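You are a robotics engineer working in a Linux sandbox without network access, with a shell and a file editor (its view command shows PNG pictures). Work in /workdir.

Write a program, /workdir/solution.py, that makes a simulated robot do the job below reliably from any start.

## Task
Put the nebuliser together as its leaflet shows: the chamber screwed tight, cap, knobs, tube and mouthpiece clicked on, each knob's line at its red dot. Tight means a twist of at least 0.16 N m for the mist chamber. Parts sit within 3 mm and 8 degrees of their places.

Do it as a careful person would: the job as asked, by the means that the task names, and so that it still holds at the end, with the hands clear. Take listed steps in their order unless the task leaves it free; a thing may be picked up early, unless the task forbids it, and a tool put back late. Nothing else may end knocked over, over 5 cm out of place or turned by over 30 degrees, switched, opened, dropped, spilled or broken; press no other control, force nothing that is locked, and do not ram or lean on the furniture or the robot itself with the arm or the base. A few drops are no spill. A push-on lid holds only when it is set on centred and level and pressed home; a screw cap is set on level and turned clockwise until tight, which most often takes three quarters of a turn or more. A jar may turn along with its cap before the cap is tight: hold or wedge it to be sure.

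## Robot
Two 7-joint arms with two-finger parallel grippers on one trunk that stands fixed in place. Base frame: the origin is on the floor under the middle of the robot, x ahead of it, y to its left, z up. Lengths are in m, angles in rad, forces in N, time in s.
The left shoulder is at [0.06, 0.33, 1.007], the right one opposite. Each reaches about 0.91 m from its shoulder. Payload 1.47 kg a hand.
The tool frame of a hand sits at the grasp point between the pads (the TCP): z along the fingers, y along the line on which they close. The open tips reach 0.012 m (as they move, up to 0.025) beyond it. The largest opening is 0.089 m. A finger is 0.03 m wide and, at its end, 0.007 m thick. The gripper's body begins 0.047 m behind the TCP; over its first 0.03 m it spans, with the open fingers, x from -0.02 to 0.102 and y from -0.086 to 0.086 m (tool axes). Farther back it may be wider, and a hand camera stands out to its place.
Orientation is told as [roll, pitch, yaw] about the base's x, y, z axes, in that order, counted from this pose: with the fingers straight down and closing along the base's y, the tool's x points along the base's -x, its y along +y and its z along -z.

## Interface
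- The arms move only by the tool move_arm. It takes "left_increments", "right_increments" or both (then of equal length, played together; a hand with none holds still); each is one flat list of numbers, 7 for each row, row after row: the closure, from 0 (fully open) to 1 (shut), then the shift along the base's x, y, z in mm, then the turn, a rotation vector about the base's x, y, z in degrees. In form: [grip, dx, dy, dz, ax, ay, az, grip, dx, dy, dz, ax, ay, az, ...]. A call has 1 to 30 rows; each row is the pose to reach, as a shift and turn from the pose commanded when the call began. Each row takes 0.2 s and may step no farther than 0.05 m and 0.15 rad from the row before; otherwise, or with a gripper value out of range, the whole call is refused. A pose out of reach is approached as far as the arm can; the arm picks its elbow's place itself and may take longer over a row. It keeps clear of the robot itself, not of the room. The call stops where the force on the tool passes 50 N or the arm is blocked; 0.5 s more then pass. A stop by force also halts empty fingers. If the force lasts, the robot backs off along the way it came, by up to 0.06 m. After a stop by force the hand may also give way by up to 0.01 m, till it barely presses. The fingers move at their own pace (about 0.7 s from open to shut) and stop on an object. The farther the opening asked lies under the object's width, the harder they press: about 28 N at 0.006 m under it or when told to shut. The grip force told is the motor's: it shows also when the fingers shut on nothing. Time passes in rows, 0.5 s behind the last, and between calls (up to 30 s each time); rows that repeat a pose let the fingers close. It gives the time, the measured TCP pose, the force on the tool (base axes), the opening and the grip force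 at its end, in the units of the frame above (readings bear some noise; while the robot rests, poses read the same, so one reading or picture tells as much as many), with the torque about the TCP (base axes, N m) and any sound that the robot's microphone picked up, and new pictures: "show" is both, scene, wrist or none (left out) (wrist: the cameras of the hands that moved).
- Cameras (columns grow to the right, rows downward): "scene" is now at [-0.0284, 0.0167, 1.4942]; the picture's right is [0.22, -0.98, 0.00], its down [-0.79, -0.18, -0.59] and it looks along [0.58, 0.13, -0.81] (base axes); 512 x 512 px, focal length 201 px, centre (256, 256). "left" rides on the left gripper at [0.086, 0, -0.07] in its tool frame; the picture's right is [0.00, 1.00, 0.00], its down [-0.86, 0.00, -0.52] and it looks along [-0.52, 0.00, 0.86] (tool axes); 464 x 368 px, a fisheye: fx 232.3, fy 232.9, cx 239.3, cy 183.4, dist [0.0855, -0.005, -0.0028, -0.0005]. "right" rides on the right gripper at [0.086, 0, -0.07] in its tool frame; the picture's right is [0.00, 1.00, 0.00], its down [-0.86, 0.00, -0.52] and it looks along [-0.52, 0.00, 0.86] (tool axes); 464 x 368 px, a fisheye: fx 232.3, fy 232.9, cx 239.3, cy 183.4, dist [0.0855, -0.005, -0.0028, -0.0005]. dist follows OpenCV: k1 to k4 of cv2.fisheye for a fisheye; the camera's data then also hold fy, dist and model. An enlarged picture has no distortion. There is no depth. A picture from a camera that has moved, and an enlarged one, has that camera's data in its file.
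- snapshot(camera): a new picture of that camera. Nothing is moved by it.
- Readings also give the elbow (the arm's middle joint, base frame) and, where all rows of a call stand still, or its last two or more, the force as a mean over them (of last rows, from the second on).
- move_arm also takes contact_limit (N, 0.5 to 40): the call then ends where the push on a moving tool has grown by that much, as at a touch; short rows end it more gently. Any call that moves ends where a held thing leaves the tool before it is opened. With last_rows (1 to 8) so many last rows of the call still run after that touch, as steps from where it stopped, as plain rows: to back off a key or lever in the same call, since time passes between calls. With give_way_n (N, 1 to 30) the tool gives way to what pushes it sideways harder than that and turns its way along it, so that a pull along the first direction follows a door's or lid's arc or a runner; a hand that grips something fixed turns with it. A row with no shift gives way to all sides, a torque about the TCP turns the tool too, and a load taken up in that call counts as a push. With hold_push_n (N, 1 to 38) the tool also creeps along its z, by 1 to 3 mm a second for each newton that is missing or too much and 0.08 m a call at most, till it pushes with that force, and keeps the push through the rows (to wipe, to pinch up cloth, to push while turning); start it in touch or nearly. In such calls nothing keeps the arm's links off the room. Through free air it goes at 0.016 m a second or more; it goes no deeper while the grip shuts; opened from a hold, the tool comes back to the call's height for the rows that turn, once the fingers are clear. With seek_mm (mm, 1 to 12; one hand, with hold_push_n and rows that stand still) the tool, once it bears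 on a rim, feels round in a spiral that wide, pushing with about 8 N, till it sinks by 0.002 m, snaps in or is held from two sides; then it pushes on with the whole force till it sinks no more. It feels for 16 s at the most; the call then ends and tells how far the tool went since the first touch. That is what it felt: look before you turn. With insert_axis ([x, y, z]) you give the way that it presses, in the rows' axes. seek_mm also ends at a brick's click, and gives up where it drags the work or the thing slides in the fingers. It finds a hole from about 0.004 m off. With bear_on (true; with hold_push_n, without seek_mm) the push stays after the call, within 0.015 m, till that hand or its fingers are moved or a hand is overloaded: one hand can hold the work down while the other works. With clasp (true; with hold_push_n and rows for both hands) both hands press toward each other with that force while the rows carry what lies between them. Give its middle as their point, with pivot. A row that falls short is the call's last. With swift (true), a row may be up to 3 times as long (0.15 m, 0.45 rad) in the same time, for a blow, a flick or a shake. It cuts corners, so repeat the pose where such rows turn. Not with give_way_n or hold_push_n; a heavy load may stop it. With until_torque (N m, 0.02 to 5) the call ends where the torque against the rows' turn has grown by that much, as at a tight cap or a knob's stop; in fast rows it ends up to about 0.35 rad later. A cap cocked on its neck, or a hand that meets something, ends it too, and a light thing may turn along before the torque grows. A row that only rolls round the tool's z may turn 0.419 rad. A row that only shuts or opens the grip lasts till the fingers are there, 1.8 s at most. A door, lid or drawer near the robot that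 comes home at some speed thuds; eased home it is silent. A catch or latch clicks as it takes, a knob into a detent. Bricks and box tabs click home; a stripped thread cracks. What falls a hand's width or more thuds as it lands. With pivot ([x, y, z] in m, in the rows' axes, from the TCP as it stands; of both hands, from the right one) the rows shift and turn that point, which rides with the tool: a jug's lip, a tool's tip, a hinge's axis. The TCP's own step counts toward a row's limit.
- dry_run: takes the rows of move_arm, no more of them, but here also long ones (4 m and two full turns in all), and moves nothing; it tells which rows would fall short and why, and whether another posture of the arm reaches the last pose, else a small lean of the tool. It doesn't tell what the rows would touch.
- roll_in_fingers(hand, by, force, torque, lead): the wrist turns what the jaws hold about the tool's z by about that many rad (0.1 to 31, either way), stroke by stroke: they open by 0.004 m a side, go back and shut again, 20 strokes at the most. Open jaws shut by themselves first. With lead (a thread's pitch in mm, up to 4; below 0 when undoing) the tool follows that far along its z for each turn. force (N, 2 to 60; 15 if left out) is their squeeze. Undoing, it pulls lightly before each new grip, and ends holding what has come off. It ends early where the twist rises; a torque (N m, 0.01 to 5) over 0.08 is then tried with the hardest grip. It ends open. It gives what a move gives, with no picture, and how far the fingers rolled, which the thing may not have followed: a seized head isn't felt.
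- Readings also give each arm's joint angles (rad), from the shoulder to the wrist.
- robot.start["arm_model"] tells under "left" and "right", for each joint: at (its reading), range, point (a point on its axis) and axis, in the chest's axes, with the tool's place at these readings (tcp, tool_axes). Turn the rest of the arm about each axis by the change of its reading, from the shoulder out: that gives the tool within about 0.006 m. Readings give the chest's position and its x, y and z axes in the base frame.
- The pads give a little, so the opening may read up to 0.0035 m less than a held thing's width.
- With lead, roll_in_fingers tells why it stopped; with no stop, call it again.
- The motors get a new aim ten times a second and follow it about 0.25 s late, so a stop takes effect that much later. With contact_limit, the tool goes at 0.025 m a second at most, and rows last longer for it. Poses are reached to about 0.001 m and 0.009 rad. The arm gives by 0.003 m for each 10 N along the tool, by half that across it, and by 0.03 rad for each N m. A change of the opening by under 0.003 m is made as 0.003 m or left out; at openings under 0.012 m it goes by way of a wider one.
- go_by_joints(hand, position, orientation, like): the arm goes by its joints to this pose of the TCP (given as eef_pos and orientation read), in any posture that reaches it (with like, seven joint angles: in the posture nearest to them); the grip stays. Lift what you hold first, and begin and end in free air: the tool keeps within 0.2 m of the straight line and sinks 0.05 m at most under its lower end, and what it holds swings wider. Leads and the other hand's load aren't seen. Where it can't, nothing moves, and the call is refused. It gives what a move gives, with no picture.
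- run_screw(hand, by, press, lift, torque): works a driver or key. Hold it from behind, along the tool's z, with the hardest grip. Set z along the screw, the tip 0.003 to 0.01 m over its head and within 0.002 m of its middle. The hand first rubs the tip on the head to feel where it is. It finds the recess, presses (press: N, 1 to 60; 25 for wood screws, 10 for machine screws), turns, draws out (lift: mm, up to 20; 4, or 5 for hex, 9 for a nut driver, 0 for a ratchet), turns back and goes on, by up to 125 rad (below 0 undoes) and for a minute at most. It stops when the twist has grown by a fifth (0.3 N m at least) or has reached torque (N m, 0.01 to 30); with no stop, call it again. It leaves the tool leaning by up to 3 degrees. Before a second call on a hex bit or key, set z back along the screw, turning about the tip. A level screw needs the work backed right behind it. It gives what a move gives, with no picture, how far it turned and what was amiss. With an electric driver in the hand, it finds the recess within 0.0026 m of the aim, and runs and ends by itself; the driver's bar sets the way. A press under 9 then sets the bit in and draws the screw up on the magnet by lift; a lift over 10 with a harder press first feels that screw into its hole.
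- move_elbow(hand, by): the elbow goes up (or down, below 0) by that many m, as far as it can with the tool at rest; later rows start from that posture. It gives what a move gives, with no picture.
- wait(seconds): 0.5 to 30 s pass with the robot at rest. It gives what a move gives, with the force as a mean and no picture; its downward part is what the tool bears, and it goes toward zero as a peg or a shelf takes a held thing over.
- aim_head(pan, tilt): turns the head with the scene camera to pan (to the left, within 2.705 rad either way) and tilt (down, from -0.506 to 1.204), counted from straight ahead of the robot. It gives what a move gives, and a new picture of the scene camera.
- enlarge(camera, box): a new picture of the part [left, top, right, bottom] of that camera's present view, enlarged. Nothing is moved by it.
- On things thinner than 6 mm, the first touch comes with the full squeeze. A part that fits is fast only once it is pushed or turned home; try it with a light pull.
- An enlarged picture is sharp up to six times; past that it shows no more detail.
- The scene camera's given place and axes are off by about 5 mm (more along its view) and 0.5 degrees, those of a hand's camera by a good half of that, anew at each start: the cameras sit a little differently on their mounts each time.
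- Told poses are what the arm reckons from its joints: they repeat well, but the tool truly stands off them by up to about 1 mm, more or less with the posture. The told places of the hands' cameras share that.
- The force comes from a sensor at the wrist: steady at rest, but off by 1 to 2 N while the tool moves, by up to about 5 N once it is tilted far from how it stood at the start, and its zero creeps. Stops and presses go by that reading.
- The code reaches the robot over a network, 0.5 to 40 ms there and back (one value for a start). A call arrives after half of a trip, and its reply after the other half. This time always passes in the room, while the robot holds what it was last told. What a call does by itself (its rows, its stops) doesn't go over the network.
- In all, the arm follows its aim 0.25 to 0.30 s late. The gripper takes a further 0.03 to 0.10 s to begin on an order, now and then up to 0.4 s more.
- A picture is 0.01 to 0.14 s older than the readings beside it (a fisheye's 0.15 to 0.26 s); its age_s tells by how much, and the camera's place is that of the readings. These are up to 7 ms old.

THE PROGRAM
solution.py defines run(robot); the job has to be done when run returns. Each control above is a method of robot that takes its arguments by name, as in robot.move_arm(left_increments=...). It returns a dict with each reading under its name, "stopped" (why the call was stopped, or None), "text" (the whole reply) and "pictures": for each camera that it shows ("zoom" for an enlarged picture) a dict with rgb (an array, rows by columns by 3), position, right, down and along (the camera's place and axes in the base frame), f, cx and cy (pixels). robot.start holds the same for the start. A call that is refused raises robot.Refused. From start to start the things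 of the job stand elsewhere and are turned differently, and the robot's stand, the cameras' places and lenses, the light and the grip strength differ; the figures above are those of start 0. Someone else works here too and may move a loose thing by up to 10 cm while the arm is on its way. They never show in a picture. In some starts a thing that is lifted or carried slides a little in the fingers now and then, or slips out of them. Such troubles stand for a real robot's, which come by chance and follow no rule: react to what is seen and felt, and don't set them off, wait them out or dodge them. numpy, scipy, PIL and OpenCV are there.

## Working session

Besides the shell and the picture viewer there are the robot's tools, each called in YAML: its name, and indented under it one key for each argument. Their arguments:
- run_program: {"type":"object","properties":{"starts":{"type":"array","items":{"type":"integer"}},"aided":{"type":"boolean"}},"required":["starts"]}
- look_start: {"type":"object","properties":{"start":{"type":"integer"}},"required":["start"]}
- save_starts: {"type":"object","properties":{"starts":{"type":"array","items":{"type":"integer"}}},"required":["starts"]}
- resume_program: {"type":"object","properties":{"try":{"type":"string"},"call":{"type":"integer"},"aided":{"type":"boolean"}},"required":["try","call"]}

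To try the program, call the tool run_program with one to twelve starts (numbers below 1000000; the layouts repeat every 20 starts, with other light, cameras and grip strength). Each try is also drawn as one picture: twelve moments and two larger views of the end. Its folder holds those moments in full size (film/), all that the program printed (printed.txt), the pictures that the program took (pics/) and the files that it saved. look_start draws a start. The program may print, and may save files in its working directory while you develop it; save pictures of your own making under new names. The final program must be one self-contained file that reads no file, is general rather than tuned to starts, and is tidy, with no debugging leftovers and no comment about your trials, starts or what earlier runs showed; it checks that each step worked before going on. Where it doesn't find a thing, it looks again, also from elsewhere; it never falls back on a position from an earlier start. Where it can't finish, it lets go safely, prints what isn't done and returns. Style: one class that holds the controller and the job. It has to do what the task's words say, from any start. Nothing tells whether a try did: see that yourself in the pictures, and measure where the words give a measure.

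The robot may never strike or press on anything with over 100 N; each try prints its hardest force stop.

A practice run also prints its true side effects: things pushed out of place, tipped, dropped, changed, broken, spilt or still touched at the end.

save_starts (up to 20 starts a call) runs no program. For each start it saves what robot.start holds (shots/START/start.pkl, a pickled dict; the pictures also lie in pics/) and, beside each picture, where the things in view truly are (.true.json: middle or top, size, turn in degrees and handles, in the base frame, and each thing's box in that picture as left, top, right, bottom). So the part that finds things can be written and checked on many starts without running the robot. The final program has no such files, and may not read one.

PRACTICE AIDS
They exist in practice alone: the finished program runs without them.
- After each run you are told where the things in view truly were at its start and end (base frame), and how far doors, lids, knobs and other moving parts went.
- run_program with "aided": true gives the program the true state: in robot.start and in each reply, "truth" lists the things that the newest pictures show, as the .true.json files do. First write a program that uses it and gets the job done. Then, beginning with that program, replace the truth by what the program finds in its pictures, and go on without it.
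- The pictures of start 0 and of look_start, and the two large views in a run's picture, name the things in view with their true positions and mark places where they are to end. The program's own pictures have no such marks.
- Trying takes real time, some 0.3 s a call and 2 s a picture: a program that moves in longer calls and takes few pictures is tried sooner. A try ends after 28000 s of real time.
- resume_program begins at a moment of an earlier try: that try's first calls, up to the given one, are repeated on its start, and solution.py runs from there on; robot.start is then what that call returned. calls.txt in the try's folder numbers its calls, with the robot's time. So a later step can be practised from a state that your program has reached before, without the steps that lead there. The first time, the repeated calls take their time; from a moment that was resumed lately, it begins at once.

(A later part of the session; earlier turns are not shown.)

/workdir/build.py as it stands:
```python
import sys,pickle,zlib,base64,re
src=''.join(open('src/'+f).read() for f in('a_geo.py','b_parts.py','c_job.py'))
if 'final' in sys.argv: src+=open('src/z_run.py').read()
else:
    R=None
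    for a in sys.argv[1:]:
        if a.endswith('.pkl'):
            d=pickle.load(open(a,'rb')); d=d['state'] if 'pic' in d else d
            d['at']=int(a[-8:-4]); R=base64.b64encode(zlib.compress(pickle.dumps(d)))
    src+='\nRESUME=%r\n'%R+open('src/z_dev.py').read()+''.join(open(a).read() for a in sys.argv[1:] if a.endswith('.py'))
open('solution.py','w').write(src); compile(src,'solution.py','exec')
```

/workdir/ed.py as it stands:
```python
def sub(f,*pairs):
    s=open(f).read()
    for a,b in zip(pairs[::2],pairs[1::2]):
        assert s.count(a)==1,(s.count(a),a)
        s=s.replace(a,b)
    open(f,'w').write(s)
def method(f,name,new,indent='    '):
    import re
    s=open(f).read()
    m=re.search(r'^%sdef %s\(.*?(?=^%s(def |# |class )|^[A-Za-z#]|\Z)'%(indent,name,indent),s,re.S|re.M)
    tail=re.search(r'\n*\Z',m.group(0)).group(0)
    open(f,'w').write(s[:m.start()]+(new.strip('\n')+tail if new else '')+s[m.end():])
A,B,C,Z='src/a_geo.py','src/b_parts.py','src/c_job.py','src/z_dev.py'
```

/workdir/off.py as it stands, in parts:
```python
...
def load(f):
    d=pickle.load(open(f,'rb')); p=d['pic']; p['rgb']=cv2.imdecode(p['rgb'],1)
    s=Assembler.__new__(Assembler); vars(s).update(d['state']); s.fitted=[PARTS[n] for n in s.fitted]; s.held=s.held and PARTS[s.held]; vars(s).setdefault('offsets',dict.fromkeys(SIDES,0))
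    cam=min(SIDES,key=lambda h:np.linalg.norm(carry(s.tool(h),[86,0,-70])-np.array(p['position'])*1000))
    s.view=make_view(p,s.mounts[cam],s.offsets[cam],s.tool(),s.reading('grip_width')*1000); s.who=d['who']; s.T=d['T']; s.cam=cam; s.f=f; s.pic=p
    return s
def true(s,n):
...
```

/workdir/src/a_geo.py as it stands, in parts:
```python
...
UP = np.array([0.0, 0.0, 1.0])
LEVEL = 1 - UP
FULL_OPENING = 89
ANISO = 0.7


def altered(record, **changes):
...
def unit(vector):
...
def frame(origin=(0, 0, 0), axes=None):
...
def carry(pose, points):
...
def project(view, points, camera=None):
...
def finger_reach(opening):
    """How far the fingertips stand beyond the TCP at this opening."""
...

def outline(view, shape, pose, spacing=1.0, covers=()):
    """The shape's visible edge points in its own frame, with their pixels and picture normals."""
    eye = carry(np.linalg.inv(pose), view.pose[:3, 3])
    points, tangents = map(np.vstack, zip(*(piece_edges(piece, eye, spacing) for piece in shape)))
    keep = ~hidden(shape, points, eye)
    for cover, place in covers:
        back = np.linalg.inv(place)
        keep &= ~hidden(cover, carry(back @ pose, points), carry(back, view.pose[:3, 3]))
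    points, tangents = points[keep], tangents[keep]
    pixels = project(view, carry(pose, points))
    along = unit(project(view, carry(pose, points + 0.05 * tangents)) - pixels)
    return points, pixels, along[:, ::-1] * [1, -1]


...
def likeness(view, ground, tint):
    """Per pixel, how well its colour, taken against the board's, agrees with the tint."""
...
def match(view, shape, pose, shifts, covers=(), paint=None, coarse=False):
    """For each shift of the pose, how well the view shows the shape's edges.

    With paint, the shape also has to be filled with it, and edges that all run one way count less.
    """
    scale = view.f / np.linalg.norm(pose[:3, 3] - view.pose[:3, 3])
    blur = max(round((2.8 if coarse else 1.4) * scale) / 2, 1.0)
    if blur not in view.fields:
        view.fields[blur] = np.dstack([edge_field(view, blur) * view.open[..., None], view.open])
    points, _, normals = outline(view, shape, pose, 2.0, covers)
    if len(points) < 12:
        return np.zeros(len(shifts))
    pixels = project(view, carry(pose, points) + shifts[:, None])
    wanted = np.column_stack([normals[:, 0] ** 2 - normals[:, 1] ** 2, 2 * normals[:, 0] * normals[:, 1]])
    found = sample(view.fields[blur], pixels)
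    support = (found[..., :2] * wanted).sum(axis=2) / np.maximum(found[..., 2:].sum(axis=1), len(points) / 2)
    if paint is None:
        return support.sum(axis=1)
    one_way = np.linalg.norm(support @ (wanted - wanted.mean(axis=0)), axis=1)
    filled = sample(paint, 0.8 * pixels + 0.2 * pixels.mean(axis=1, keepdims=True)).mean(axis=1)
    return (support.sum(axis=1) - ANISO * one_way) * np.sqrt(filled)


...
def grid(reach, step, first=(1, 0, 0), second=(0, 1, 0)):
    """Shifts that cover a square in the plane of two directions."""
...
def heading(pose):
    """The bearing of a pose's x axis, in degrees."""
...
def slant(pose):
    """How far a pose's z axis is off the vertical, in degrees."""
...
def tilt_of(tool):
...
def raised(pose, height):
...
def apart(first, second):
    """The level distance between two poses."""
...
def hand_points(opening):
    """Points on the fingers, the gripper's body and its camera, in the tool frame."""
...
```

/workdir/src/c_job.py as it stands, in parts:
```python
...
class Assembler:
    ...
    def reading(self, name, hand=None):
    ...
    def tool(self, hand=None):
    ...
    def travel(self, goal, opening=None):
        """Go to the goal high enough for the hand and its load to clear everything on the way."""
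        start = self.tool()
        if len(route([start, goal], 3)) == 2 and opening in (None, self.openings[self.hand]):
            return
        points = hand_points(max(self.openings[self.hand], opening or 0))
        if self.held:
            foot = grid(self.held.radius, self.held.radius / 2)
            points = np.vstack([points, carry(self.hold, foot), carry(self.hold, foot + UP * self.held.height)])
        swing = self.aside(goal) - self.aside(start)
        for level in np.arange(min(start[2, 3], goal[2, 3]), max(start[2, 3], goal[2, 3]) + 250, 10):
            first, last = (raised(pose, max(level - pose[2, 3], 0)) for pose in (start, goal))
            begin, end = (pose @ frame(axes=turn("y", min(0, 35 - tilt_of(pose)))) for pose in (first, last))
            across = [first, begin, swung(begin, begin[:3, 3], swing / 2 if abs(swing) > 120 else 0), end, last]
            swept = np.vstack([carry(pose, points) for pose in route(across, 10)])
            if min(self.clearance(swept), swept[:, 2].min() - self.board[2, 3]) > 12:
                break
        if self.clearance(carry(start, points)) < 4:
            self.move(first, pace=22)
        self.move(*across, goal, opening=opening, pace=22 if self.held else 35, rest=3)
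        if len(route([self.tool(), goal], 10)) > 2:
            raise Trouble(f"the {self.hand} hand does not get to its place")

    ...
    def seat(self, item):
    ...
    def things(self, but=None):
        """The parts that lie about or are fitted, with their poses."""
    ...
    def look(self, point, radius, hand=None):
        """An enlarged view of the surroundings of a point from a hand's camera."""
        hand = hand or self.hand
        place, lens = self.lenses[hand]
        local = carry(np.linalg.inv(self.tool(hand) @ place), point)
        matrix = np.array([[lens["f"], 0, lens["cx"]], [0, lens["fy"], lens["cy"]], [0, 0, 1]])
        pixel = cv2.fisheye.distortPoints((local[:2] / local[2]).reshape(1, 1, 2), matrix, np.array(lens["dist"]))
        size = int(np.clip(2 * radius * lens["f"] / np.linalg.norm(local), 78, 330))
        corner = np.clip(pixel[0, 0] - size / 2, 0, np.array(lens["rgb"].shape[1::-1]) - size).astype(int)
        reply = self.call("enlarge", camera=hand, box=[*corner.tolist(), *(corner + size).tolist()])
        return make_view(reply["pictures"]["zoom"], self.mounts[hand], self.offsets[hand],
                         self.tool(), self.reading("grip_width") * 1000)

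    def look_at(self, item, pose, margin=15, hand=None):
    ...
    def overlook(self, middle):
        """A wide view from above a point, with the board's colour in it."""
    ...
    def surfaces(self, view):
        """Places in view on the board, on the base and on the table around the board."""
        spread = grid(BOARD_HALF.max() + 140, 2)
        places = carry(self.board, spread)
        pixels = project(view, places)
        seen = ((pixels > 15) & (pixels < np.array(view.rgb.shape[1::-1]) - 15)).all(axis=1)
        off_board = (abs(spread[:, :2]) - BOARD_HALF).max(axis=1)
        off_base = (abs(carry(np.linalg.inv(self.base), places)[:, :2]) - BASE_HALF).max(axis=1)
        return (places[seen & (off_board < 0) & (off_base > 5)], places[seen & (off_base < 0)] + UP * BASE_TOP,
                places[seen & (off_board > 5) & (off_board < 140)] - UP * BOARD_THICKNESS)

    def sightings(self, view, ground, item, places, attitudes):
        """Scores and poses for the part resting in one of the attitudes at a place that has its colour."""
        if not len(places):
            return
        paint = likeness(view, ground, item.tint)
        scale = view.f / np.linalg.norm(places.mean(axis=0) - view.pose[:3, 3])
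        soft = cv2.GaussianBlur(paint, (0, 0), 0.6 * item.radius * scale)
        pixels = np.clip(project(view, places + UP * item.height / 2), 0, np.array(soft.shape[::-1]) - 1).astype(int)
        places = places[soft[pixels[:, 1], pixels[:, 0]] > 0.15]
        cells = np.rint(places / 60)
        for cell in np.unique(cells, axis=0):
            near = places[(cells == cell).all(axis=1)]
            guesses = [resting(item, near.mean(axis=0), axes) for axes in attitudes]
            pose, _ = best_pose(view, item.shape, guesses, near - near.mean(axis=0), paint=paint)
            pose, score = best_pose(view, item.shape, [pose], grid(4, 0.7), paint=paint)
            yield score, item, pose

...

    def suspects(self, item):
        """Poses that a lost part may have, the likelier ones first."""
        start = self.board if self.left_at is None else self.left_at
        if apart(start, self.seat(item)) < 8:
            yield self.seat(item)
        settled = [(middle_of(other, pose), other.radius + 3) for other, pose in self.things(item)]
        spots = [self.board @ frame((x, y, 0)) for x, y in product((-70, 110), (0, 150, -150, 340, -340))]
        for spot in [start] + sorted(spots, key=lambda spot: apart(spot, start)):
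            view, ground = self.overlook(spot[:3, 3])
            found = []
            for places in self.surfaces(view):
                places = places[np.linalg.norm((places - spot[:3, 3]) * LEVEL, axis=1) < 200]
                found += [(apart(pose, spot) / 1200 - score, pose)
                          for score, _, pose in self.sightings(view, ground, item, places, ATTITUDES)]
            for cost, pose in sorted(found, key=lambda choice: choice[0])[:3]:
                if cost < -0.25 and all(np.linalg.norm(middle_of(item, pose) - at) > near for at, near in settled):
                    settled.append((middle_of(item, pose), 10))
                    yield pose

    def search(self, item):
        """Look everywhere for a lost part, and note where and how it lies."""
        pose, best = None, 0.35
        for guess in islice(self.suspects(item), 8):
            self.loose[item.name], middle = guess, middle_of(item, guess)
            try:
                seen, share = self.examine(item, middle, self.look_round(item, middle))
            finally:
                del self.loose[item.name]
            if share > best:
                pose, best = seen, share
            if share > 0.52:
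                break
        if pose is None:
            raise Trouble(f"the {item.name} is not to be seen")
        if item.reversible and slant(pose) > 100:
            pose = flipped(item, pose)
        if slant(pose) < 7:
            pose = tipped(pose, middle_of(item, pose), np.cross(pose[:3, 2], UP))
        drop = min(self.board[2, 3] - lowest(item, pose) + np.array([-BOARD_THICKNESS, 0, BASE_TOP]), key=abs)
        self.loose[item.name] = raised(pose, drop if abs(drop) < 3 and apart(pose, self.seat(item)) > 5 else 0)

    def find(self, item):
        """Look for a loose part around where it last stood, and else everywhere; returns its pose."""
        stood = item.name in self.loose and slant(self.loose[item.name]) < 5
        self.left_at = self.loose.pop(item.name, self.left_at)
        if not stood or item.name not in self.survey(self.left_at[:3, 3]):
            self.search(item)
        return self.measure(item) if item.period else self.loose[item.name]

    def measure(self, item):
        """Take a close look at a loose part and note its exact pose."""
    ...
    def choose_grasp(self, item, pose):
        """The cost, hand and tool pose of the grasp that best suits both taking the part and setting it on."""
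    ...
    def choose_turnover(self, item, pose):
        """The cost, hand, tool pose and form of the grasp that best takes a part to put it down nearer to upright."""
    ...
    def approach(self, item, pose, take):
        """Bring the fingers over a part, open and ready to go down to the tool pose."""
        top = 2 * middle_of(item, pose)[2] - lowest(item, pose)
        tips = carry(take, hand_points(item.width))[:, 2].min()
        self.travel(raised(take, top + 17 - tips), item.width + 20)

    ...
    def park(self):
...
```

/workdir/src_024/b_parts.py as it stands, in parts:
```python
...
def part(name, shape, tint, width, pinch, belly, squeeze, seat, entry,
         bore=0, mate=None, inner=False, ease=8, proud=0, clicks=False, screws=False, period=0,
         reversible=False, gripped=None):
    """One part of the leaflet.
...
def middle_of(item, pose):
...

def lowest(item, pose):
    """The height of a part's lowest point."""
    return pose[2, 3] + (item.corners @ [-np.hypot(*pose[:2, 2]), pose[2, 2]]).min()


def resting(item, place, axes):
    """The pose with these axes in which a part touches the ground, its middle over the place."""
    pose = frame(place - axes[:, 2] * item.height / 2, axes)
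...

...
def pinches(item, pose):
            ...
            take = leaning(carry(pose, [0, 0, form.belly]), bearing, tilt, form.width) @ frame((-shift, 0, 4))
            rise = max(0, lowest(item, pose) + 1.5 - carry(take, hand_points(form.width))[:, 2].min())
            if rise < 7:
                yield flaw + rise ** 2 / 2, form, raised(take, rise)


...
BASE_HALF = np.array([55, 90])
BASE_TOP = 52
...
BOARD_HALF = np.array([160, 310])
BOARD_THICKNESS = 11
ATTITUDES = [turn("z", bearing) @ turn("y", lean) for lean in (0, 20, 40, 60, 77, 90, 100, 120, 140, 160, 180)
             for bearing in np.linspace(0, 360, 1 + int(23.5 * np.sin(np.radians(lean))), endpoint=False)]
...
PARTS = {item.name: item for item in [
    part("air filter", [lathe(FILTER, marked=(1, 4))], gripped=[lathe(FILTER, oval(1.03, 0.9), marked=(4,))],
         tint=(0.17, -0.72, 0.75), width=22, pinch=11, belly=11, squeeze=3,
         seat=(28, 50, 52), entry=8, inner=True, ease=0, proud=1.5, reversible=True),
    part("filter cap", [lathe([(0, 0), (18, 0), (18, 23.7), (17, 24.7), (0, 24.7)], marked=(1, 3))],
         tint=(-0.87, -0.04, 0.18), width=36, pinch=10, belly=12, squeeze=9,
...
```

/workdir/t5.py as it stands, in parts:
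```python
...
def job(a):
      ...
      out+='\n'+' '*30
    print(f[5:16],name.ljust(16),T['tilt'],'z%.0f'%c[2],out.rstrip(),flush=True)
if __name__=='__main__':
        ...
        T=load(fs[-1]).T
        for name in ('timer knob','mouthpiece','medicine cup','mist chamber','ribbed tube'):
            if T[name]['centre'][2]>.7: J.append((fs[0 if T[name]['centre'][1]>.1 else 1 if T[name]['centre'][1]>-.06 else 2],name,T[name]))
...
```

View /workdir/m.png

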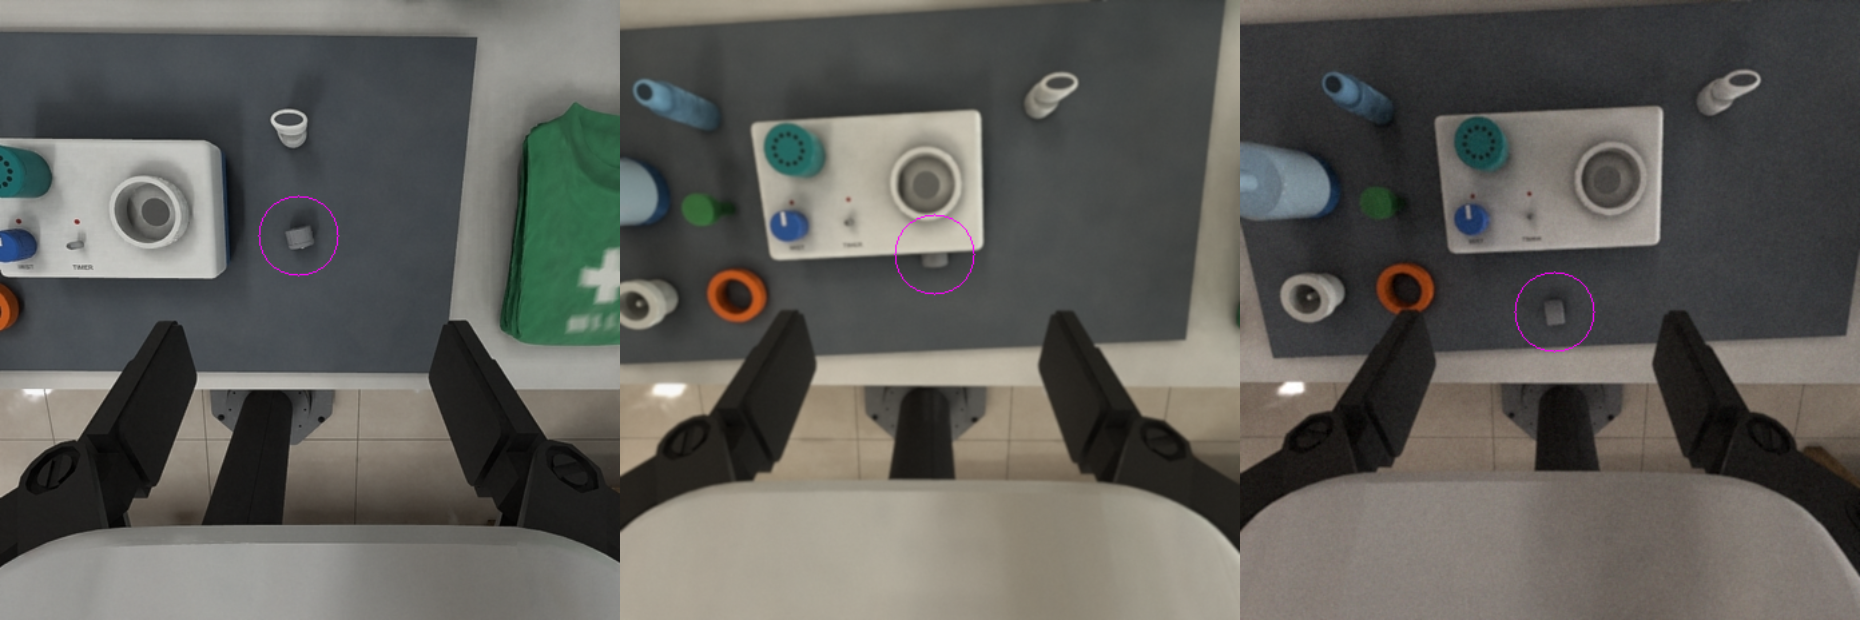

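```bash
cd /workdir && cat > e14.py <<'E'
from ed import *
sub(A,'''    support = (found[..., :2] * wanted).sum(axis=2) / np.maximum(found[..., 2:].sum(axis=1), len(points) / 2)
    if paint is None:
        return support.sum(axis=1)
    one_way = np.linalg.norm(support @ (wanted - wanted.mean(axis=0)), axis=1)
''','''    count = np.maximum(found[..., 2:].sum(axis=1), len(points) / 2)
    support = (found[..., :2] * wanted).sum(axis=2) / count
    scores = support.sum(axis=1)
    if paint is None:
        return scores
    one_way = np.linalg.norm((support - scores[:, None] * found[..., 2] / count) @ wanted, axis=1)
''','(support.sum(axis=1) - ANISO * one_way)','(scores - 0.7 * one_way)','ANISO = 0.7\n','')
method(A,'make_view','''
def make_view(picture, mount=np.eye(4), offset=0):
    """A picture with its camera. mount is how that truly sits off its told place on the arm, offset how the arm does."""
    axes = np.column_stack([picture["right"], picture["down"], picture["along"]])
    told = frame(np.asarray(picture["position"]) * 1000 + offset, Rotation.from_matrix(axes).as_matrix())
    rgb = np.asarray(picture["rgb"], np.float32)
    return SimpleNamespace(rgb=cv2.GaussianBlur(rgb, (0, 0), 0.8), told=told, pose=told @ mount, f=picture["f"],
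                           centre=np.array([picture["cx"], picture["cy"]]) - 0.5,
                           open=np.pad(np.ones_like(rgb[4:-4, 4:-4, 0]), 4), fields={})


def blanked(view, clouds):
    """The view without the places that these clouds of points take up in it."""
    free = view.open.copy()
    for points in clouds:
        cv2.fillConvexPoly(free, cv2.convexHull(project(view, points).astype(np.int32)), 0)
    return altered(view, open=free, fields={})
''','')
sub(A,'''def outline(view''','''def finger_box(opening, side):
    """Corners of the room that one finger takes up, in the tool frame."""
    return [(x, side * (opening / 2 + out), finger_reach(opening) - back)
            for x in (-17.5, 17.5) for back in (-2, 55) for out in (-1, 10 + 0.5 * back)]


def outline(view''')
sub(B,'''def lowest(''','''def envelope(item):
    """Points on the two ends of the cylinder that just holds a part."""
    end = unit(grid(1, 0.5)) * (item.radius + 2)
    return np.vstack([end, end + UP * item.height])


def lowest(''')
sub(C,'''            foot = grid(self.held.radius, self.held.radius / 2)
            points = np.vstack([points, carry(self.hold, foot), carry(self.hold, foot + UP * self.held.height)])
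''','''            points = np.vstack([points, carry(self.hold, envelope(self.held))])
''','''        return make_view(reply["pictures"]["zoom"], self.mounts[hand], self.offsets[hand],
                         self.tool(), self.reading("grip_width") * 1000)
''','''        fingers = [carry(self.tool(), finger_box(self.reading("grip_width") * 1000, side)) for side in (-1, 1)]
        return blanked(make_view(reply["pictures"]["zoom"], self.mounts[hand], self.offsets[hand]), fingers)
''','''places[seen & (off_board > 5) & (off_board < 140)] - UP * BOARD_THICKNESS)''',
'''places[seen & (off_board > 5) & on_table] - UP * BOARD_THICKNESS)''',
'''        off_base = (abs(''','''        on_table = (spread[:, 0] > -BOARD_HALF[0] - 16) & (spread[:, 0] < BOARD_HALF[0] + 50)
        off_base = (abs(''',
'paint = likeness(view, ground, item.tint)\n','paint = likeness(view, ground, item.tint) * view.open\n')
method(C,'suspects','''
    def strays(self, item, spot, view, ground):
        """Scores and poses for a lost part around a spot, from all in the view that known things do not account for."""
        known = [carry(pose, envelope(other)) for other, pose in self.things(item)]
        base = [carry(self.base, np.vstack([grid(1, 2) * [*BASE_HALF + 2, 0] + UP * z for z in (0, BASE_TOP)]))]
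        for places, covers, doubt in zip(self.surfaces(view), (known + base, known, known + base), (0, 0.15, 0.2)):
            places = places[np.linalg.norm((places - spot[:3, 3]) * LEVEL, axis=1) < 200]
            for score, _, pose in self.sightings(blanked(view, covers), ground, item, places, ATTITUDES):
                yield score - doubt - apart(pose, spot) / 2500, pose

    def suspects(self, item):
        """Poses that a lost part may have, the likelier ones first."""
        start = self.board if self.left_at is None else self.left_at
        if apart(start, self.seat(item)) < 8:
            yield self.seat(item)
        spots = [self.board @ frame((x, y, 0)) for x, y in product((-70, 110), (0, 150, -150, 340, -340))]
        found, tried = [], []
        for spot in [start] + sorted(spots, key=lambda spot: apart(spot, start)) + [None]:
            if spot is not None:
                found += self.strays(item, spot, *self.overlook(spot[:3, 3]))
            for score, pose in sorted(found, key=lambda stray: -stray[0]):
                middle = middle_of(item, pose)
                if score > (0.1 if spot is None else 0.23) and all(np.linalg.norm(middle - at) > 15 for at in tried):
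                    tried.append(middle)
                    yield pose
''')
sub(C,'islice(self.suspects(item), 8)','islice(self.suspects(item), 12)',
'''        self.loose[item.name] = raised(pose, drop if abs(drop) < 3 and apart(pose, self.seat(item)) > 5 else 0)
''','''        self.loose[item.name] = raised(pose, drop if abs(drop) < 3 and apart(pose, self.seat(item)) > 5 else 0)
        self.park()
''','''            self.search(item)
        return self.measure(item) if item.period else self.loose[item.name]
''','''            self.search(item)
            self.overlook(self.loose[item.name][:3, 3])
        return self.measure(item) if item.period and slant(self.loose[item.name]) < 5 else self.loose[item.name]
''')
sub('off.py',"s.view=make_view(p,s.mounts[cam],s.offsets[cam],s.tool(),s.reading('grip_width')*1000)","s.mishaps=[]; s.view=blanked(make_view(p,s.mounts[cam],s.offsets[cam]),[carry(s.tool(),finger_box(s.reading('grip_width')*1000,k)) for k in (-1,1)])")
E
python3 e14.py; cat > e15.py <<'E'
s=open('t5.py').read()
i=s.index("    out=''"); j=s.index("    print(f[5:16]")
s=s[:i]+'''    s.loose={}
    for n,t in s.T.items():
        if n in PARTS and n!=name and t['tilt']<5: s.loose[n]=true(s,n)
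    s.fitted=[]
    others=[(np.array(t['centre'])*1000,PARTS[n].radius+13) for n,t in s.T.items() if n in PARTS and n!=name and t['tilt']>=5]
    spot=frame(v.pose[:3,3])
    F=sorted([(-sc,np.linalg.norm(middle_of(item,p)-c),lowest(item,p)) for sc,p in s.strays(item,spot,v,ground) if all(np.linalg.norm(middle_of(item,p)-o)>r for o,r in others)])
    out=' '.join('%.2f@%.0f/%.0f'%(-a,b,z) for a,b,z in F[:6])+' d%.0f %.0fs'%(apart(spot,frame(c)),time.time()-t0)
'''+s[j:]
s=s.replace("('timer knob','mouthpiece','medicine cup','mist chamber','ribbed tube')","PARTS")
open('t5.py','w').write(s)
E
python3 e15.py; time python3 t5.py
```

```text
024_start23 timer knob       88 z763 0.28@81/803 0.26@2/751 0.24@5/751 0.22@122/803 0.21@2/751 0.20@82/803 d51 23s
024_start20 timer knob       90 z763 0.41@2/749 0.20@122/801 0.19@117/801 0.17@112/801 0.13@194/749 0.12@179/801 d34 33s
024_start23 timer knob       0 z759 0.72@4/751 0.47@7/751 0.25@212/803 0.15@235/751 0.14@87/751 0.12@120/751 d80 27s
024_start31 timer knob       180 z759 0.67@4/751 0.48@4/751 0.29@94/803 0.19@133/803 0.16@67/803 0.13@80/751 d61 22s
024_start23 mouthpiece       99 z762 0.50@7/751 0.39@13/751 0.19@139/803 0.19@132/803 0.09@234/803 0.08@171/751 d55 47s
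022_start27 air filter       90 z762 0.54@2/751 0.22@101/751 d61 2s
022_start27 filter cap       0 z763 0.70@6/751 0.34@13/751 0.19@14/751 0.17@14/751 -0.18@210/740 -0.19@195/740 d62 4s
022_start27 mist knob        180 z759 0.85@1/751 0.62@5/751 0.45@7/751 0.43@7/751 d11 2s
024_start31 timer knob       90 z763 0.36@1/751 0.28@3/751 0.28@119/803 0.25@146/803 0.19@189/803 0.15@154/803 d111 24s
022_start27 cup holder ring  52 z772 0.42@3/751 0.14@18/751 0.08@32/751 0.05@27/751 -0.10@60/803 d56 5s
022_start27 green baffle     78 z762 0.36@1/751 d99 2s
022_start27 timer knob       0 z811 0.40@1/803 0.23@4/803 0.22@69/803 0.22@168/751 0.18@211/751 0.17@168/751 d43 38s
022_start27 ribbed tube      0 z782 0.59@1/751 0.55@6/751 0.53@3/751 0.17@3/751 -0.20@225/740 -0.25@221/740 d72 4s
022_start27 mist chamber     0 z843 0.24@3/803 0.16@19/803 0.08@82/803 0.04@31/803 0.00@104/803 -0.00@92/803 d44 60s
022_start29 air filter       0 z813 0.34@54/751 0.30@4/803 0.18@116/751 0.13@109/751 0.07@252/751 0.04@256/751 d81 3s
022_start29 filter cap       180 z763 0.44@6/751 0.08@18/751 -0.11@67/803 -0.13@67/803 d109 3s
022_start29 mist knob        180 z759 0.67@4/751 0.20@11/751 0.06@22/751 0.02@18/751 d62 2s
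022_start27 mouthpiece       99 z762 0.52@3/751 0.47@20/751 0.24@20/751 0.13@214/751 0.13@74/803 0.12@180/751 d36 66s
022_start29 cup holder ring  61 z774 0.32@1/751 0.28@9/751 0.13@18/751 0.13@20/751 -0.04@59/803 -0.08@57/803 d50 5s
022_start29 timer knob       0 z759 0.55@4/751 0.19@203/803 0.17@204/803 0.15@200/803 0.09@182/751 0.09@182/751 d111 41s
022_start29 green baffle     0 z773  d27 2s
022_start29 ribbed tube      0 z834 0.28@1/803 0.01@22/803 -0.11@24/803 d48 2s
022_start29 medicine cup     180 z766 0.73@1/751 0.73@1/751 0.31@15/751 0.26@176/803 0.26@14/751 0.19@96/803 d74 74s
022_start33 air filter       90 z762 0.57@2/752 0.17@16/752 0.17@92/752 d43 2s
022_start33 filter cap       90 z769 0.53@3/752 0.36@4/752 0.09@25/752 0.01@25/752 -0.11@279/741 -0.14@273/741 d80 5s
022_start33 mist knob        90 z763 0.38@3/752 d132 1s
022_start29 mouthpiece       97 z762 0.46@6/751 0.22@120/803 0.21@120/803 0.21@120/803 0.19@120/803 0.17@172/751 d37 67s
022_start33 cup holder ring  180 z758 0.41@1/752 0.18@26/752 d48 3s
022_start33 timer knob       0 z759 0.21@97/804 0.15@67/804 0.15@226/752 0.13@106/752 0.12@14/752 0.11@187/752 d66 36s
022_start33 green baffle     0 z773  d19 2s
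022_start33 medicine cup     161 z773 0.78@3/752 0.24@13/752 0.23@194/804 0.18@193/804 0.17@120/804 0.10@171/752 d45 60s
022_start33 ribbed tube      91 z763 0.39@24/752 0.08@38/752 -0.20@232/741 -0.25@233/741 d34 4s
022_start33 mist chamber     0 z843 0.24@1/804 0.23@67/752 0.10@75/752 0.05@91/804 0.04@69/752 0.03@91/804 d55 63s
022_start33 mouthpiece       99 z762 0.50@8/752 0.22@29/752 0.22@113/752 0.22@158/804 0.17@18/752 0.17@161/804 d49 50s
real	6m41.010s
user	12m48.146s
sys	0m7.857s
```

```bash
cd /workdir && cat > t6.py <<'E'
from off import *
ims=[]
for r,name in (('022_start33','timer knob'),('022_start29','green baffle'),('022_start29','air filter')):
    r='runs/'+r
    fs=[f for f in sorted(glob.glob(r+'/v*.pkl')) if 'experiment/overlook' in pickle.load(open(f,'rb'))['who']]
    T=load(fs[-1]).T; f=fs[0 if T[name]['centre'][1]>.1 else 1 if T[name]['centre'][1]>-.06 else 2]
    s=load(f); im=s.pic['rgb'].copy(); u=project(s.view,np.array(T[name]['centre'])*1000)
    v=blanked(s.view,[carry(true(s,n),envelope(PARTS[n])) for n,t in s.T.items() if n in PARTS and n!=name and t['tilt']<5])
    im[v.open==0]//=2
    cv2.circle(im,tuple(u.astype(int)),30,(255,0,255),1); print(im.shape,s.view.f)
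    ims.append(cv2.resize(im,(620,620))[:420])
cv2.imwrite('m.png',np.hstack(ims)[:,:,::-1])
E
python3 t6.py
```

```text
(464, 464, 3) 229.2
(464, 464, 3) 229.2
(464, 464, 3) 229.2
```

View /workdir/m.png

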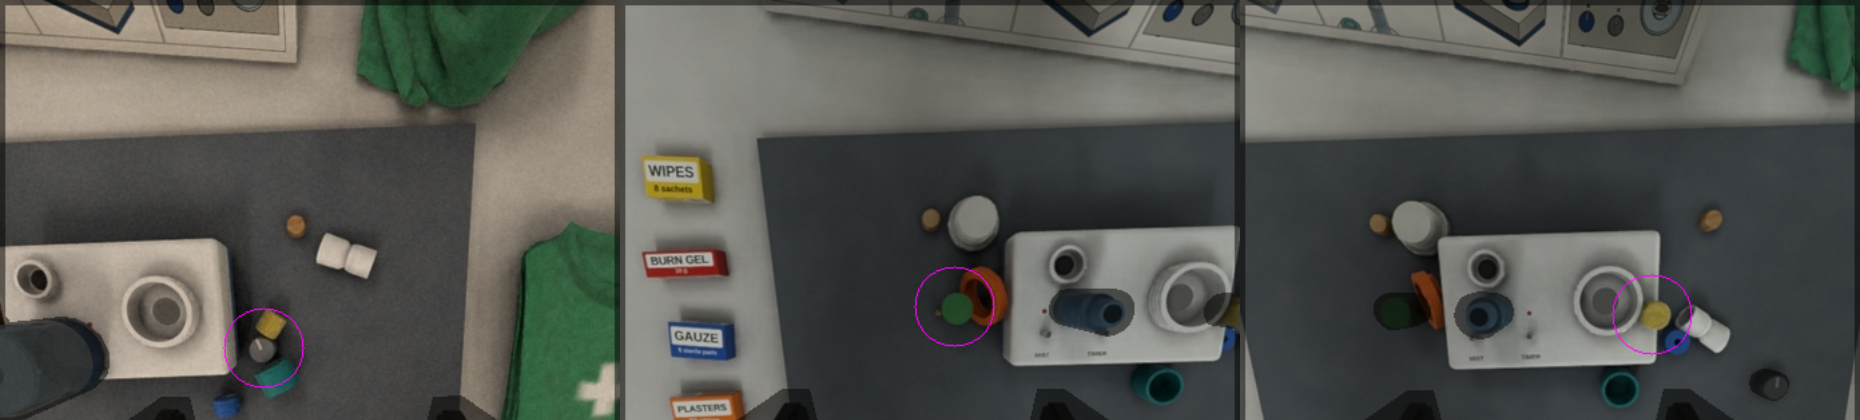

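```bash
cd /workdir && cat > e16.py <<'E'
from ed import *
sub(B,'''            rise = max(0, lowest(item, pose) + 1.5 - carry(take, hand_points(form.width))[:, 2].min())
            if rise < 7:
                yield flaw + rise ** 2 / 2, form, raised(take, rise)
''','''            tips = carry(take, hand_points(form.width))[:, 2].min()
            rise = max(0, lowest(item, pose) + 1.5 - tips)
            if rise < 7:
                yield flaw + rise ** 2 / 2, form, raised(take, rise)
            if (tilt, shift) == (0, 9) and (form is not item or abs(pose[2, 2]) > 0.94):
                yield flaw + 25, form, raised(take, highest(item, pose) - 5 - tips)
''','''def resting(''','''def highest(item, pose):
    return pose[2, 3] + (item.corners @ [np.hypot(*pose[:2, 2]), pose[2, 2]]).max()


def resting(''','''    """The height of a part's lowest point."""
''','')
sub(C,'''        top = 2 * middle_of(item, pose)[2] - lowest(item, pose)
''','','raised(take, top + 17 - tips)','raised(take, highest(item, pose) + 17 - tips)')
E
python3 e16.py; python3 build.py x3.py; cat > t7.py <<'E'
from off import *
f=[f for f in sorted(glob.glob('runs/024_start21/v*.pkl')) if int(f[-8:-4])>=60][0]
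s=load(f); it=PARTS['air filter']; p=s.loose[it.name]; t=time.time()
c,h,take,form=s.choose_turnover(it,p); print(c,h,take[:3,3],heading(take),tilt_of(take),form.width,time.time()-t)
t=time.time(); print(s.choose_grasp(PARTS['filter cap'],s.loose['filter cap'])[:2],time.time()-t)
E
python3 t7.py
```

```text
82.14263261262957 right [682.53 -16.7  845.68] 68.1057891539778 0.0 21.3 0.6077578067779541
(np.float64(2.825773827057812), 'right') 0.1712191104888916
```

run_program:
  starts: [20,21,22,24]
  aided: true

```text
start 20: the program ran to its end; ended at 1789 s after 1227 calls; force stops 0; side effects: none; picture: runs/025_start20/film.png
truly, at the start (base frame, m): nebuliser base middle [0.679, 0.019, 0.785], turned -90.0 degrees; cup holder ring middle [0.585, 0.169, 0.758], turned -90.0 degrees; medicine cup middle [0.586, 0.254, 0.766], turned -90.0 degrees; green baffle middle [0.67, 0.169, 0.773], turned -90.0 degrees; air filter middle [0.668, -0.131, 0.761], turned -90.0 degrees; mist chamber middle [0.691, 0.253, 0.791], turned -90.0 degrees; ribbed tube middle [0.755, 0.173, 0.782], turned -90.0 degrees; mouthpiece middle [0.748, -0.132, 0.775], turned -90.0 degrees; filter cap middle [0.668, -0.201, 0.763], turned -90.0 degrees; mist knob middle [0.588, -0.131, 0.759], turned -90.0 degrees; timer knob middle [0.588, -0.201, 0.759], turned -90.0 degrees; plaster pack middle [0.565, 0.42, 0.748], turned -87.0 degrees; folded green t-shirt middle [0.661, -0.425, 0.771], turned -89.0 degrees; nebuliser parts board middle [0.669, 0.019, 0.751], turned -90.0 degrees
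truly, at the end (base frame, m): nebuliser base middle [0.68, 0.019, 0.785], turned -90.0 degrees; cup holder ring middle [0.585, 0.17, 0.758], turned -90.0 degrees; medicine cup middle [0.586, 0.255, 0.766], turned -90.0 degrees; green baffle middle [0.67, 0.169, 0.773], turned -90.0 degrees; air filter middle [0.709, 0.07, 0.813], turned -89.0 degrees; mist chamber middle [0.691, 0.254, 0.791], turned -90.0 degrees; ribbed tube middle [0.755, 0.174, 0.782], turned -90.0 degrees; mouthpiece middle [0.748, -0.131, 0.775], turned -90.0 degrees; filter cap middle [0.554, 0.068, 0.763], turned 24.0 degrees; mist knob middle [0.588, -0.13, 0.759], turned -90.0 degrees; timer knob middle [0.588, -0.2, 0.759], turned -90.0 degrees; folded green t-shirt middle [0.661, -0.425, 0.771], turned -89.0 degrees; gauze pack middle [0.64, 0.415, 0.748], turned -94.0 degrees; folded green t-shirt middle [0.66, -0.434, 0.75], turned -91.0 degrees; plaster pack middle [0.565, 0.42, 0.748], turned -87.0 degrees; ointment pack middle [0.715, 0.42, 0.748], turned -88.0 degrees
Trouble: injected drop of filter cap.
Trouble: the right hand does not get to its place.
Trouble: the right hand does not get to its place.
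Trouble: the left hand does not get to its place.
Trouble: the left hand does not get to its place.
Trouble: the right hand does not get to its place.
Trouble: the right hand does not get to its place.
Not fitted: filter cap, mist knob, timer knob, cup holder ring, medicine cup, green baffle, mist chamber, ribbed tube, mouthpiece
END t 1788.5 calls 1227 fitted 1

start 21: the program ran to its end; ended at 1845 s after 785 calls; force stops 0; side effects: none; picture: runs/025_start21/film.png
truly, at the start (base frame, m): nebuliser base middle [0.684, 0.032, 0.785], turned -91.0 degrees; cup holder ring middle [0.59, 0.183, 0.758], turned -91.0 degrees; medicine cup middle [0.591, 0.268, 0.766], turned -91.0 degrees; green baffle middle [0.675, 0.182, 0.773], turned -91.0 degrees; air filter middle [0.672, -0.118, 0.761], turned -91.0 degrees; mist chamber middle [0.696, 0.267, 0.791], turned -91.0 degrees; ribbed tube middle [0.76, 0.186, 0.782], turned -91.0 degrees; mouthpiece middle [0.752, -0.118, 0.775], turned -91.0 degrees; filter cap middle [0.672, -0.188, 0.763], turned -91.0 degrees; mist knob middle [0.592, -0.117, 0.759], turned -91.0 degrees; timer knob middle [0.592, -0.187, 0.759], turned -91.0 degrees; nebuliser parts board middle [0.674, 0.032, 0.751], turned -91.0 degrees; folded green t-shirt middle [0.661, -0.425, 0.771], turned -89.0 degrees
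truly, at the end (base frame, m): nebuliser base middle [0.683, 0.032, 0.785], turned -91.0 degrees; cup holder ring middle [0.682, -0.012, 0.821], turned 32.0 degrees; medicine cup middle [0.683, -0.012, 0.822], turned -20.0 degrees; green baffle middle [0.683, -0.012, 0.832], turned -91.0 degrees; air filter middle [0.712, 0.082, 0.813], turned -82.0 degrees; mist chamber middle [0.682, -0.013, 0.843], turned -108.0 degrees; ribbed tube middle [0.682, -0.013, 0.898], turned -90.0 degrees; mouthpiece middle [0.682, -0.013, 0.939], turned -91.0 degrees; filter cap middle [0.712, 0.082, 0.816], turned -91.0 degrees; mist knob middle [0.658, 0.097, 0.812], turned -91.0 degrees; timer knob middle [0.657, 0.051, 0.812], turned -91.0 degrees; folded green t-shirt middle [0.661, -0.425, 0.771], turned -89.0 degrees; gauze pack middle [0.64, 0.415, 0.748], turned -94.0 degrees; folded green t-shirt middle [0.66, -0.434, 0.75], turned -91.0 degrees; plaster pack middle [0.565, 0.42, 0.748], turned -87.0 degrees; ointment pack middle [0.715, 0.42, 0.748], turned -88.0 degrees
Trouble: injected drop of air filter.
Trouble: injected drop of filter cap.
Trouble: the fingers met something at the filter cap.
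Trouble: injected drop of timer knob.
Trouble: injected drop of cup holder ring.
Trouble: injected drop of medicine cup.
The nebuliser is put together.
END t 1844.6 calls 785 fitted 10

start 22: the program ran to its end; ended at 3214 s after 642 calls; force stops 0; side effects: none; picture: runs/025_start22/film.png
truly, at the start (base frame, m): nebuliser base middle [0.69, 0.02, 0.785], turned -90.0 degrees; cup holder ring middle [0.595, 0.17, 0.758], turned -90.0 degrees; medicine cup middle [0.595, 0.255, 0.766], turned -90.0 degrees; green baffle middle [0.68, 0.17, 0.773], turned -90.0 degrees; air filter middle [0.68, -0.13, 0.761], turned -90.0 degrees; mist chamber middle [0.7, 0.255, 0.791], turned -90.0 degrees; ribbed tube middle [0.765, 0.175, 0.782], turned -90.0 degrees; mouthpiece middle [0.76, -0.13, 0.775], turned -90.0 degrees; filter cap middle [0.68, -0.2, 0.763], turned -90.0 degrees; mist knob middle [0.6, -0.13, 0.759], turned -90.0 degrees; timer knob middle [0.6, -0.2, 0.759], turned -90.0 degrees; plaster pack middle [0.565, 0.42, 0.748], turned -87.0 degrees; gauze pack middle [0.64, 0.415, 0.748], turned -94.0 degrees; folded green t-shirt middle [0.661, -0.425, 0.771], turned -89.0 degrees; folded green t-shirt middle [0.66, -0.434, 0.75], turned -91.0 degrees
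truly, at the end (base frame, m): nebuliser base middle [0.69, 0.02, 0.785], turned -90.0 degrees; cup holder ring middle [0.691, -0.026, 0.821], turned -94.0 degrees; medicine cup middle [0.69, -0.026, 0.822], turned -90.0 degrees; green baffle middle [0.691, -0.026, 0.832], turned -89.0 degrees; mist chamber middle [0.581, 0.379, 0.77], turned 125.0 degrees; ribbed tube middle [0.765, 0.175, 0.782], turned -90.0 degrees; mouthpiece middle [0.76, -0.13, 0.775], turned -90.0 degrees; filter cap middle [0.718, 0.07, 0.816], turned -90.0 degrees; mist knob middle [0.664, 0.084, 0.812], turned -90.0 degrees; timer knob middle [0.664, 0.038, 0.812], turned -89.0 degrees; folded green t-shirt middle [0.661, -0.425, 0.771], turned -89.0 degrees; gauze pack middle [0.642, 0.416, 0.748], turned -91.0 degrees; folded green t-shirt middle [0.66, -0.434, 0.75], turned -91.0 degrees; plaster pack middle [0.553, 0.442, 0.748], turned -85.0 degrees; ointment pack middle [0.715, 0.42, 0.748], turned -88.0 degrees; wipe pack middle [0.79, 0.415, 0.748], turned -92.0 degrees
Trouble: injected drop of air filter.
Trouble: the fingers met something at the air filter.
Trouble: injected drop of mist knob.
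Trouble: injected drop of timer knob.
Trouble: the timer knob slipped out of the fingers.
Trouble: the timer knob is not where it was.
Trouble: injected drop of mist chamber.
Trouble: the mist chamber is not to be seen.
Trouble: the mist chamber is not to be seen.
Trouble: the mist chamber is not to be seen.
Trouble: the mist chamber is not to be seen.
Trouble: the mist chamber is not to be seen.
Trouble: the mist chamber is not to be seen.
Not fitted: mist chamber, ribbed tube, mouthpiece
END t 3214.0 calls 642 fitted 7

start 24: the program ran to its end; ended at 2758 s after 1058 calls; force stops 0; side effects: none; picture: runs/025_start24/film.png
truly, at the start (base frame, m): nebuliser base middle [0.694, 0.04, 0.785], turned -88.0 degrees; cup holder ring middle [0.594, 0.187, 0.758], turned -88.0 degrees; medicine cup middle [0.591, 0.272, 0.766], turned -88.0 degrees; green baffle middle [0.679, 0.19, 0.773], turned -88.0 degrees; air filter middle [0.688, -0.11, 0.761], turned -88.0 degrees; mist chamber middle [0.696, 0.275, 0.791], turned -88.0 degrees; ribbed tube middle [0.764, 0.197, 0.782], turned -88.0 degrees; mouthpiece middle [0.768, -0.108, 0.775], turned -88.0 degrees; filter cap middle [0.69, -0.18, 0.763], turned -88.0 degrees; mist knob middle [0.608, -0.113, 0.759], turned -88.0 degrees; timer knob middle [0.61, -0.183, 0.759], turned -88.0 degrees; plaster pack middle [0.565, 0.42, 0.748], turned -87.0 degrees; folded green t-shirt middle [0.661, -0.425, 0.771], turned -89.0 degrees
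truly, at the end (base frame, m): nebuliser base middle [0.686, 0.04, 0.785], turned -92.0 degrees; cup holder ring middle [0.684, -0.004, 0.821], turned -92.0 degrees; medicine cup middle [0.685, -0.003, 0.822], turned -119.0 degrees; green baffle middle [0.685, -0.003, 0.832], turned -94.0 degrees; air filter middle [0.716, 0.089, 0.813], turned -14.0 degrees; mist chamber middle [0.684, -0.004, 0.843], turned -100.0 degrees; ribbed tube middle [0.764, 0.198, 0.782], turned -88.0 degrees; mouthpiece middle [0.768, -0.107, 0.775], turned -88.0 degrees; filter cap middle [0.715, 0.089, 0.816], turned 27.0 degrees; mist knob middle [0.662, 0.105, 0.812], turned -92.0 degrees; timer knob middle [0.66, 0.059, 0.812], turned -92.0 degrees; folded green t-shirt middle [0.662, -0.426, 0.771], turned -89.0 degrees; gauze pack middle [0.64, 0.415, 0.748], turned -94.0 degrees; folded green t-shirt middle [0.661, -0.433, 0.75], turned -91.0 degrees; plaster pack middle [0.565, 0.42, 0.748], turned -87.0 degrees; ointment pack middle [0.715, 0.42, 0.748], turned -88.0 degrees
Trouble: injected drop of air filter.
Trouble: the fingers met something at the air filter.
Trouble: the right hand does not get to its place.
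Trouble: the right hand does not get to its place.
Trouble: injected drop of filter cap.
Trouble: the fingers met something at the filter cap.
Trouble: the fingers met something at the filter cap.
Trouble: the fingers met something at the filter cap.
Trouble: the fingers met something at the filter cap.
Trouble: the fingers met something at the filter cap.
Trouble: injected drop of mist knob.
Trouble: the mist knob is not where it was.
Trouble: injected drop of medicine cup.
Trouble: the mist chamber does not sit right.
Trouble: the mist chamber does not come up.
Trouble: the mist chamber does not come up.
Trouble: the mist chamber does not come up.
Trouble: the mist chamber does not come up.
Trouble: the mist chamber does not come up.
Trouble: the mist chamber does not come up.
Not fitted: mist chamber, ribbed tube, mouthpiece
END t 2757.6 calls 1058 fitted 7
```

```bash
cd /workdir; python3 ev.py 025_start20 | cut -c1-230| head -14; python3 ev.py 025_start22 | cut -c1-150| head -44
```

```text
## runs/025_start20
 pick 34 air filter right w 22 [ 666.59 -132. 749.22] yaw -0.4 sl 0.0 bearing 30 tilt 20 effort 7
53 lowered air filter True gap -0.2
 pick 60 filter cap right w 36 [ 666.13 -201.29 749.22] yaw -0.4 sl 0.0 bearing 30 tilt 20 effort 2
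70 !!!!! TROUBLE injected drop of filter cap
 examine 83 filter cap [618.26 -90.74 767.18] sl 90 dir 143 share 0.90 [0.619, -0.091, 0.769] 90
 pick 91 filter cap right w 24.7 [628.11 -98.18 767.29] yaw -83.4 sl 90.2 bearing 53 tilt 20 effort 84
102 t284 rearrange/put_down/play r [543.78 57.72 784.05] yaw 60.4 sl 115.0 L [0.
 examine 115 filter cap [549.98 68.25 768.24] sl 90 dir -30 share 0.85 [0.551, 0.069, 0.769] 90
 pick 123 filter cap left w 36 [539.28 74.41 767.36] yaw -25.6 sl 90.3 bearing -30 tilt -15 effort 50
132 t372 rearrange/put_down/play l [539.4 -19.1 775.4] yaw -40.2 sl 104.8 L [ 0.
 pick 140 filter cap right w 36 [549.24 -30.53 749.22] yaw -0.4 sl 0.0 bearing 30 tilt 20 effort 2
281 lowered filter cap False gap 19.2
307 t601 lower/settle/play r [705.78 67.72 857.25] yaw 29.7 sl 170.3  w 35.2 26 {'row 1 (row 1: the arm is stretched; short by 0.005 m and 0.0 rad)'}
## runs/025_start22
 pick 34 air filter right w 22 [ 680.25 -129.98 751. ] yaw 0.1 sl 0.0 bearing 20 tilt 27 effort 8
43 !!!!! TROUBLE injected drop of air filter
 examine 56 air filter [ 732.52 -101.32 761.94] sl 90 dir -156 share 0.96 [0.732, -0.102, 0.762] 90
 pick 64 air filter right w 22 [742.25 -96.98 761.99] yaw 13.9 sl 89.8 bearing 24 tilt 75 effort 85
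68 t210 pick/take/play r [ 717.06 -109.16 802.52] yaw 24.8 sl 104.1  w 41.7 0 stopped in row 1 (right hand): the arm was blocked (forearm on something
68 !!!!! TROUBLE the fingers met something at the air filter
 examine 81 air filter [ 732.81 -101.19 761.54] sl 90 dir -156 share 0.97 [0.732, -0.102, 0.762] 90
 pick 89 air filter right w 21.3 [742.54 -96.85 762.01] yaw 118.0 sl 90.0 bearing -66 tilt 5 effort 105
98 t291 rearrange/put_down/play r [555.96 -30.16 782.42] yaw 20.0 sl 155.2 L [-0
 examine 111 air filter [565.01 -26.56 762.36] sl 90 dir -70 share 0.95 [0.565, -0.028, 0.762] 90
 pick 119 air filter left w 22 [561.3 -16.57 762.15] yaw -70.9 sl 90.4 bearing -70 tilt -15 effort 49
129 t374 rearrange/put_down/play l [547.4 76.7 776.5] yaw -20.1 sl 104.5 L [-0.2
 pick 136 air filter left w 22 [565.26 70.55 751. ] yaw 0.1 sl 0.0 bearing -20 tilt 20 effort 7
159 lowered air filter True gap -0.2
 pick 168 filter cap right w 36 [ 680.35 -199.98 751. ] yaw 0.1 sl 0.0 bearing 20 tilt 27 effort 3
187 lowered filter cap True gap 1.4
 pick 208 mist knob right w 24 [ 600.74 -129.99 751. ] yaw 0.1 sl 0.0 bearing 20 tilt 20 effort 3
217 !!!!! TROUBLE injected drop of mist knob
 examine 230 mist knob [607.18 39.53 759.94] sl 1 dir 158 share 0.66 [0.606, 0.039, 0.759] 0
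 pick 236 mist knob left w 24 [607.16 40.04 751. ] yaw -17.7 sl 0.0 bearing 0 tilt 20 effort 5
252 lowered mist knob True gap 1.7
 pick 274 timer knob right w 24 [ 600.67 -200.11 751. ] yaw 0.4 sl 0.0 bearing 20 tilt 20 effort 3
283 !!!!! TROUBLE injected drop of timer knob
 examine 296 timer knob [614.43 -24.44 758.97] sl 180 dir -31 share 0.88 [0.614, -0.025, 0.759] 180
 pick 304 timer knob right w 24 [614.41 -24.43 767.63] yaw -51.5 sl 179.8 bearing 14 tilt 75 effort 77
315 !!!!! TROUBLE the timer knob slipped out of the fingers
 examine 327 timer knob [583.53 21.79 759.87] sl 0 dir -45 share 0.65 [0.583, 0.021, 0.759] 0
 pick 333 timer knob left w 24 [583.18 21.87 751. ] yaw 52.2 sl 0.0 bearing 0 tilt 20 effort 4
334 !!!!! TROUBLE the timer knob is not where it was
 pick 342 timer knob left w 24 [605.96 82.96 751. ] yaw 8.3 sl 0.0 bearing 0 tilt 20 effort 4
361 lowered timer knob True gap 2.0
 pick 381 cup holder ring left w 51.6 [595.22 170.59 751. ] yaw 0.2 sl 0.0 bearing -20 tilt 20 effort 2
396 lowered cup holder ring True gap 0.3
 pick 403 medicine cup left w 46 [595.7 255.3 751. ] yaw 0.2 sl 0.0 bearing -20 tilt 20 effort 4
419 lowered medicine cup True gap 0.3
 pick 426 green baffle left w 27 [680.52 170.72 751. ] yaw 0.2 sl 0.0 bearing -20 tilt 20 effort 19
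446 lowered green baffle True gap 0.5
 pick 453 mist chamber left w 60 [701.1 255.34 751. ] yaw 0.3 sl 0.0 bearing -20 tilt 20 effort 2
463 !!!!! TROUBLE injected drop of mist chamber
492 !!!!! TROUBLE the mist chamber is not to be seen
521 !!!!! TROUBLE the mist chamber is not to be seen
550 !!!!! TROUBLE the mist chamber is not to be seen
579 !!!!! TROUBLE the mist chamber is not to be seen
```

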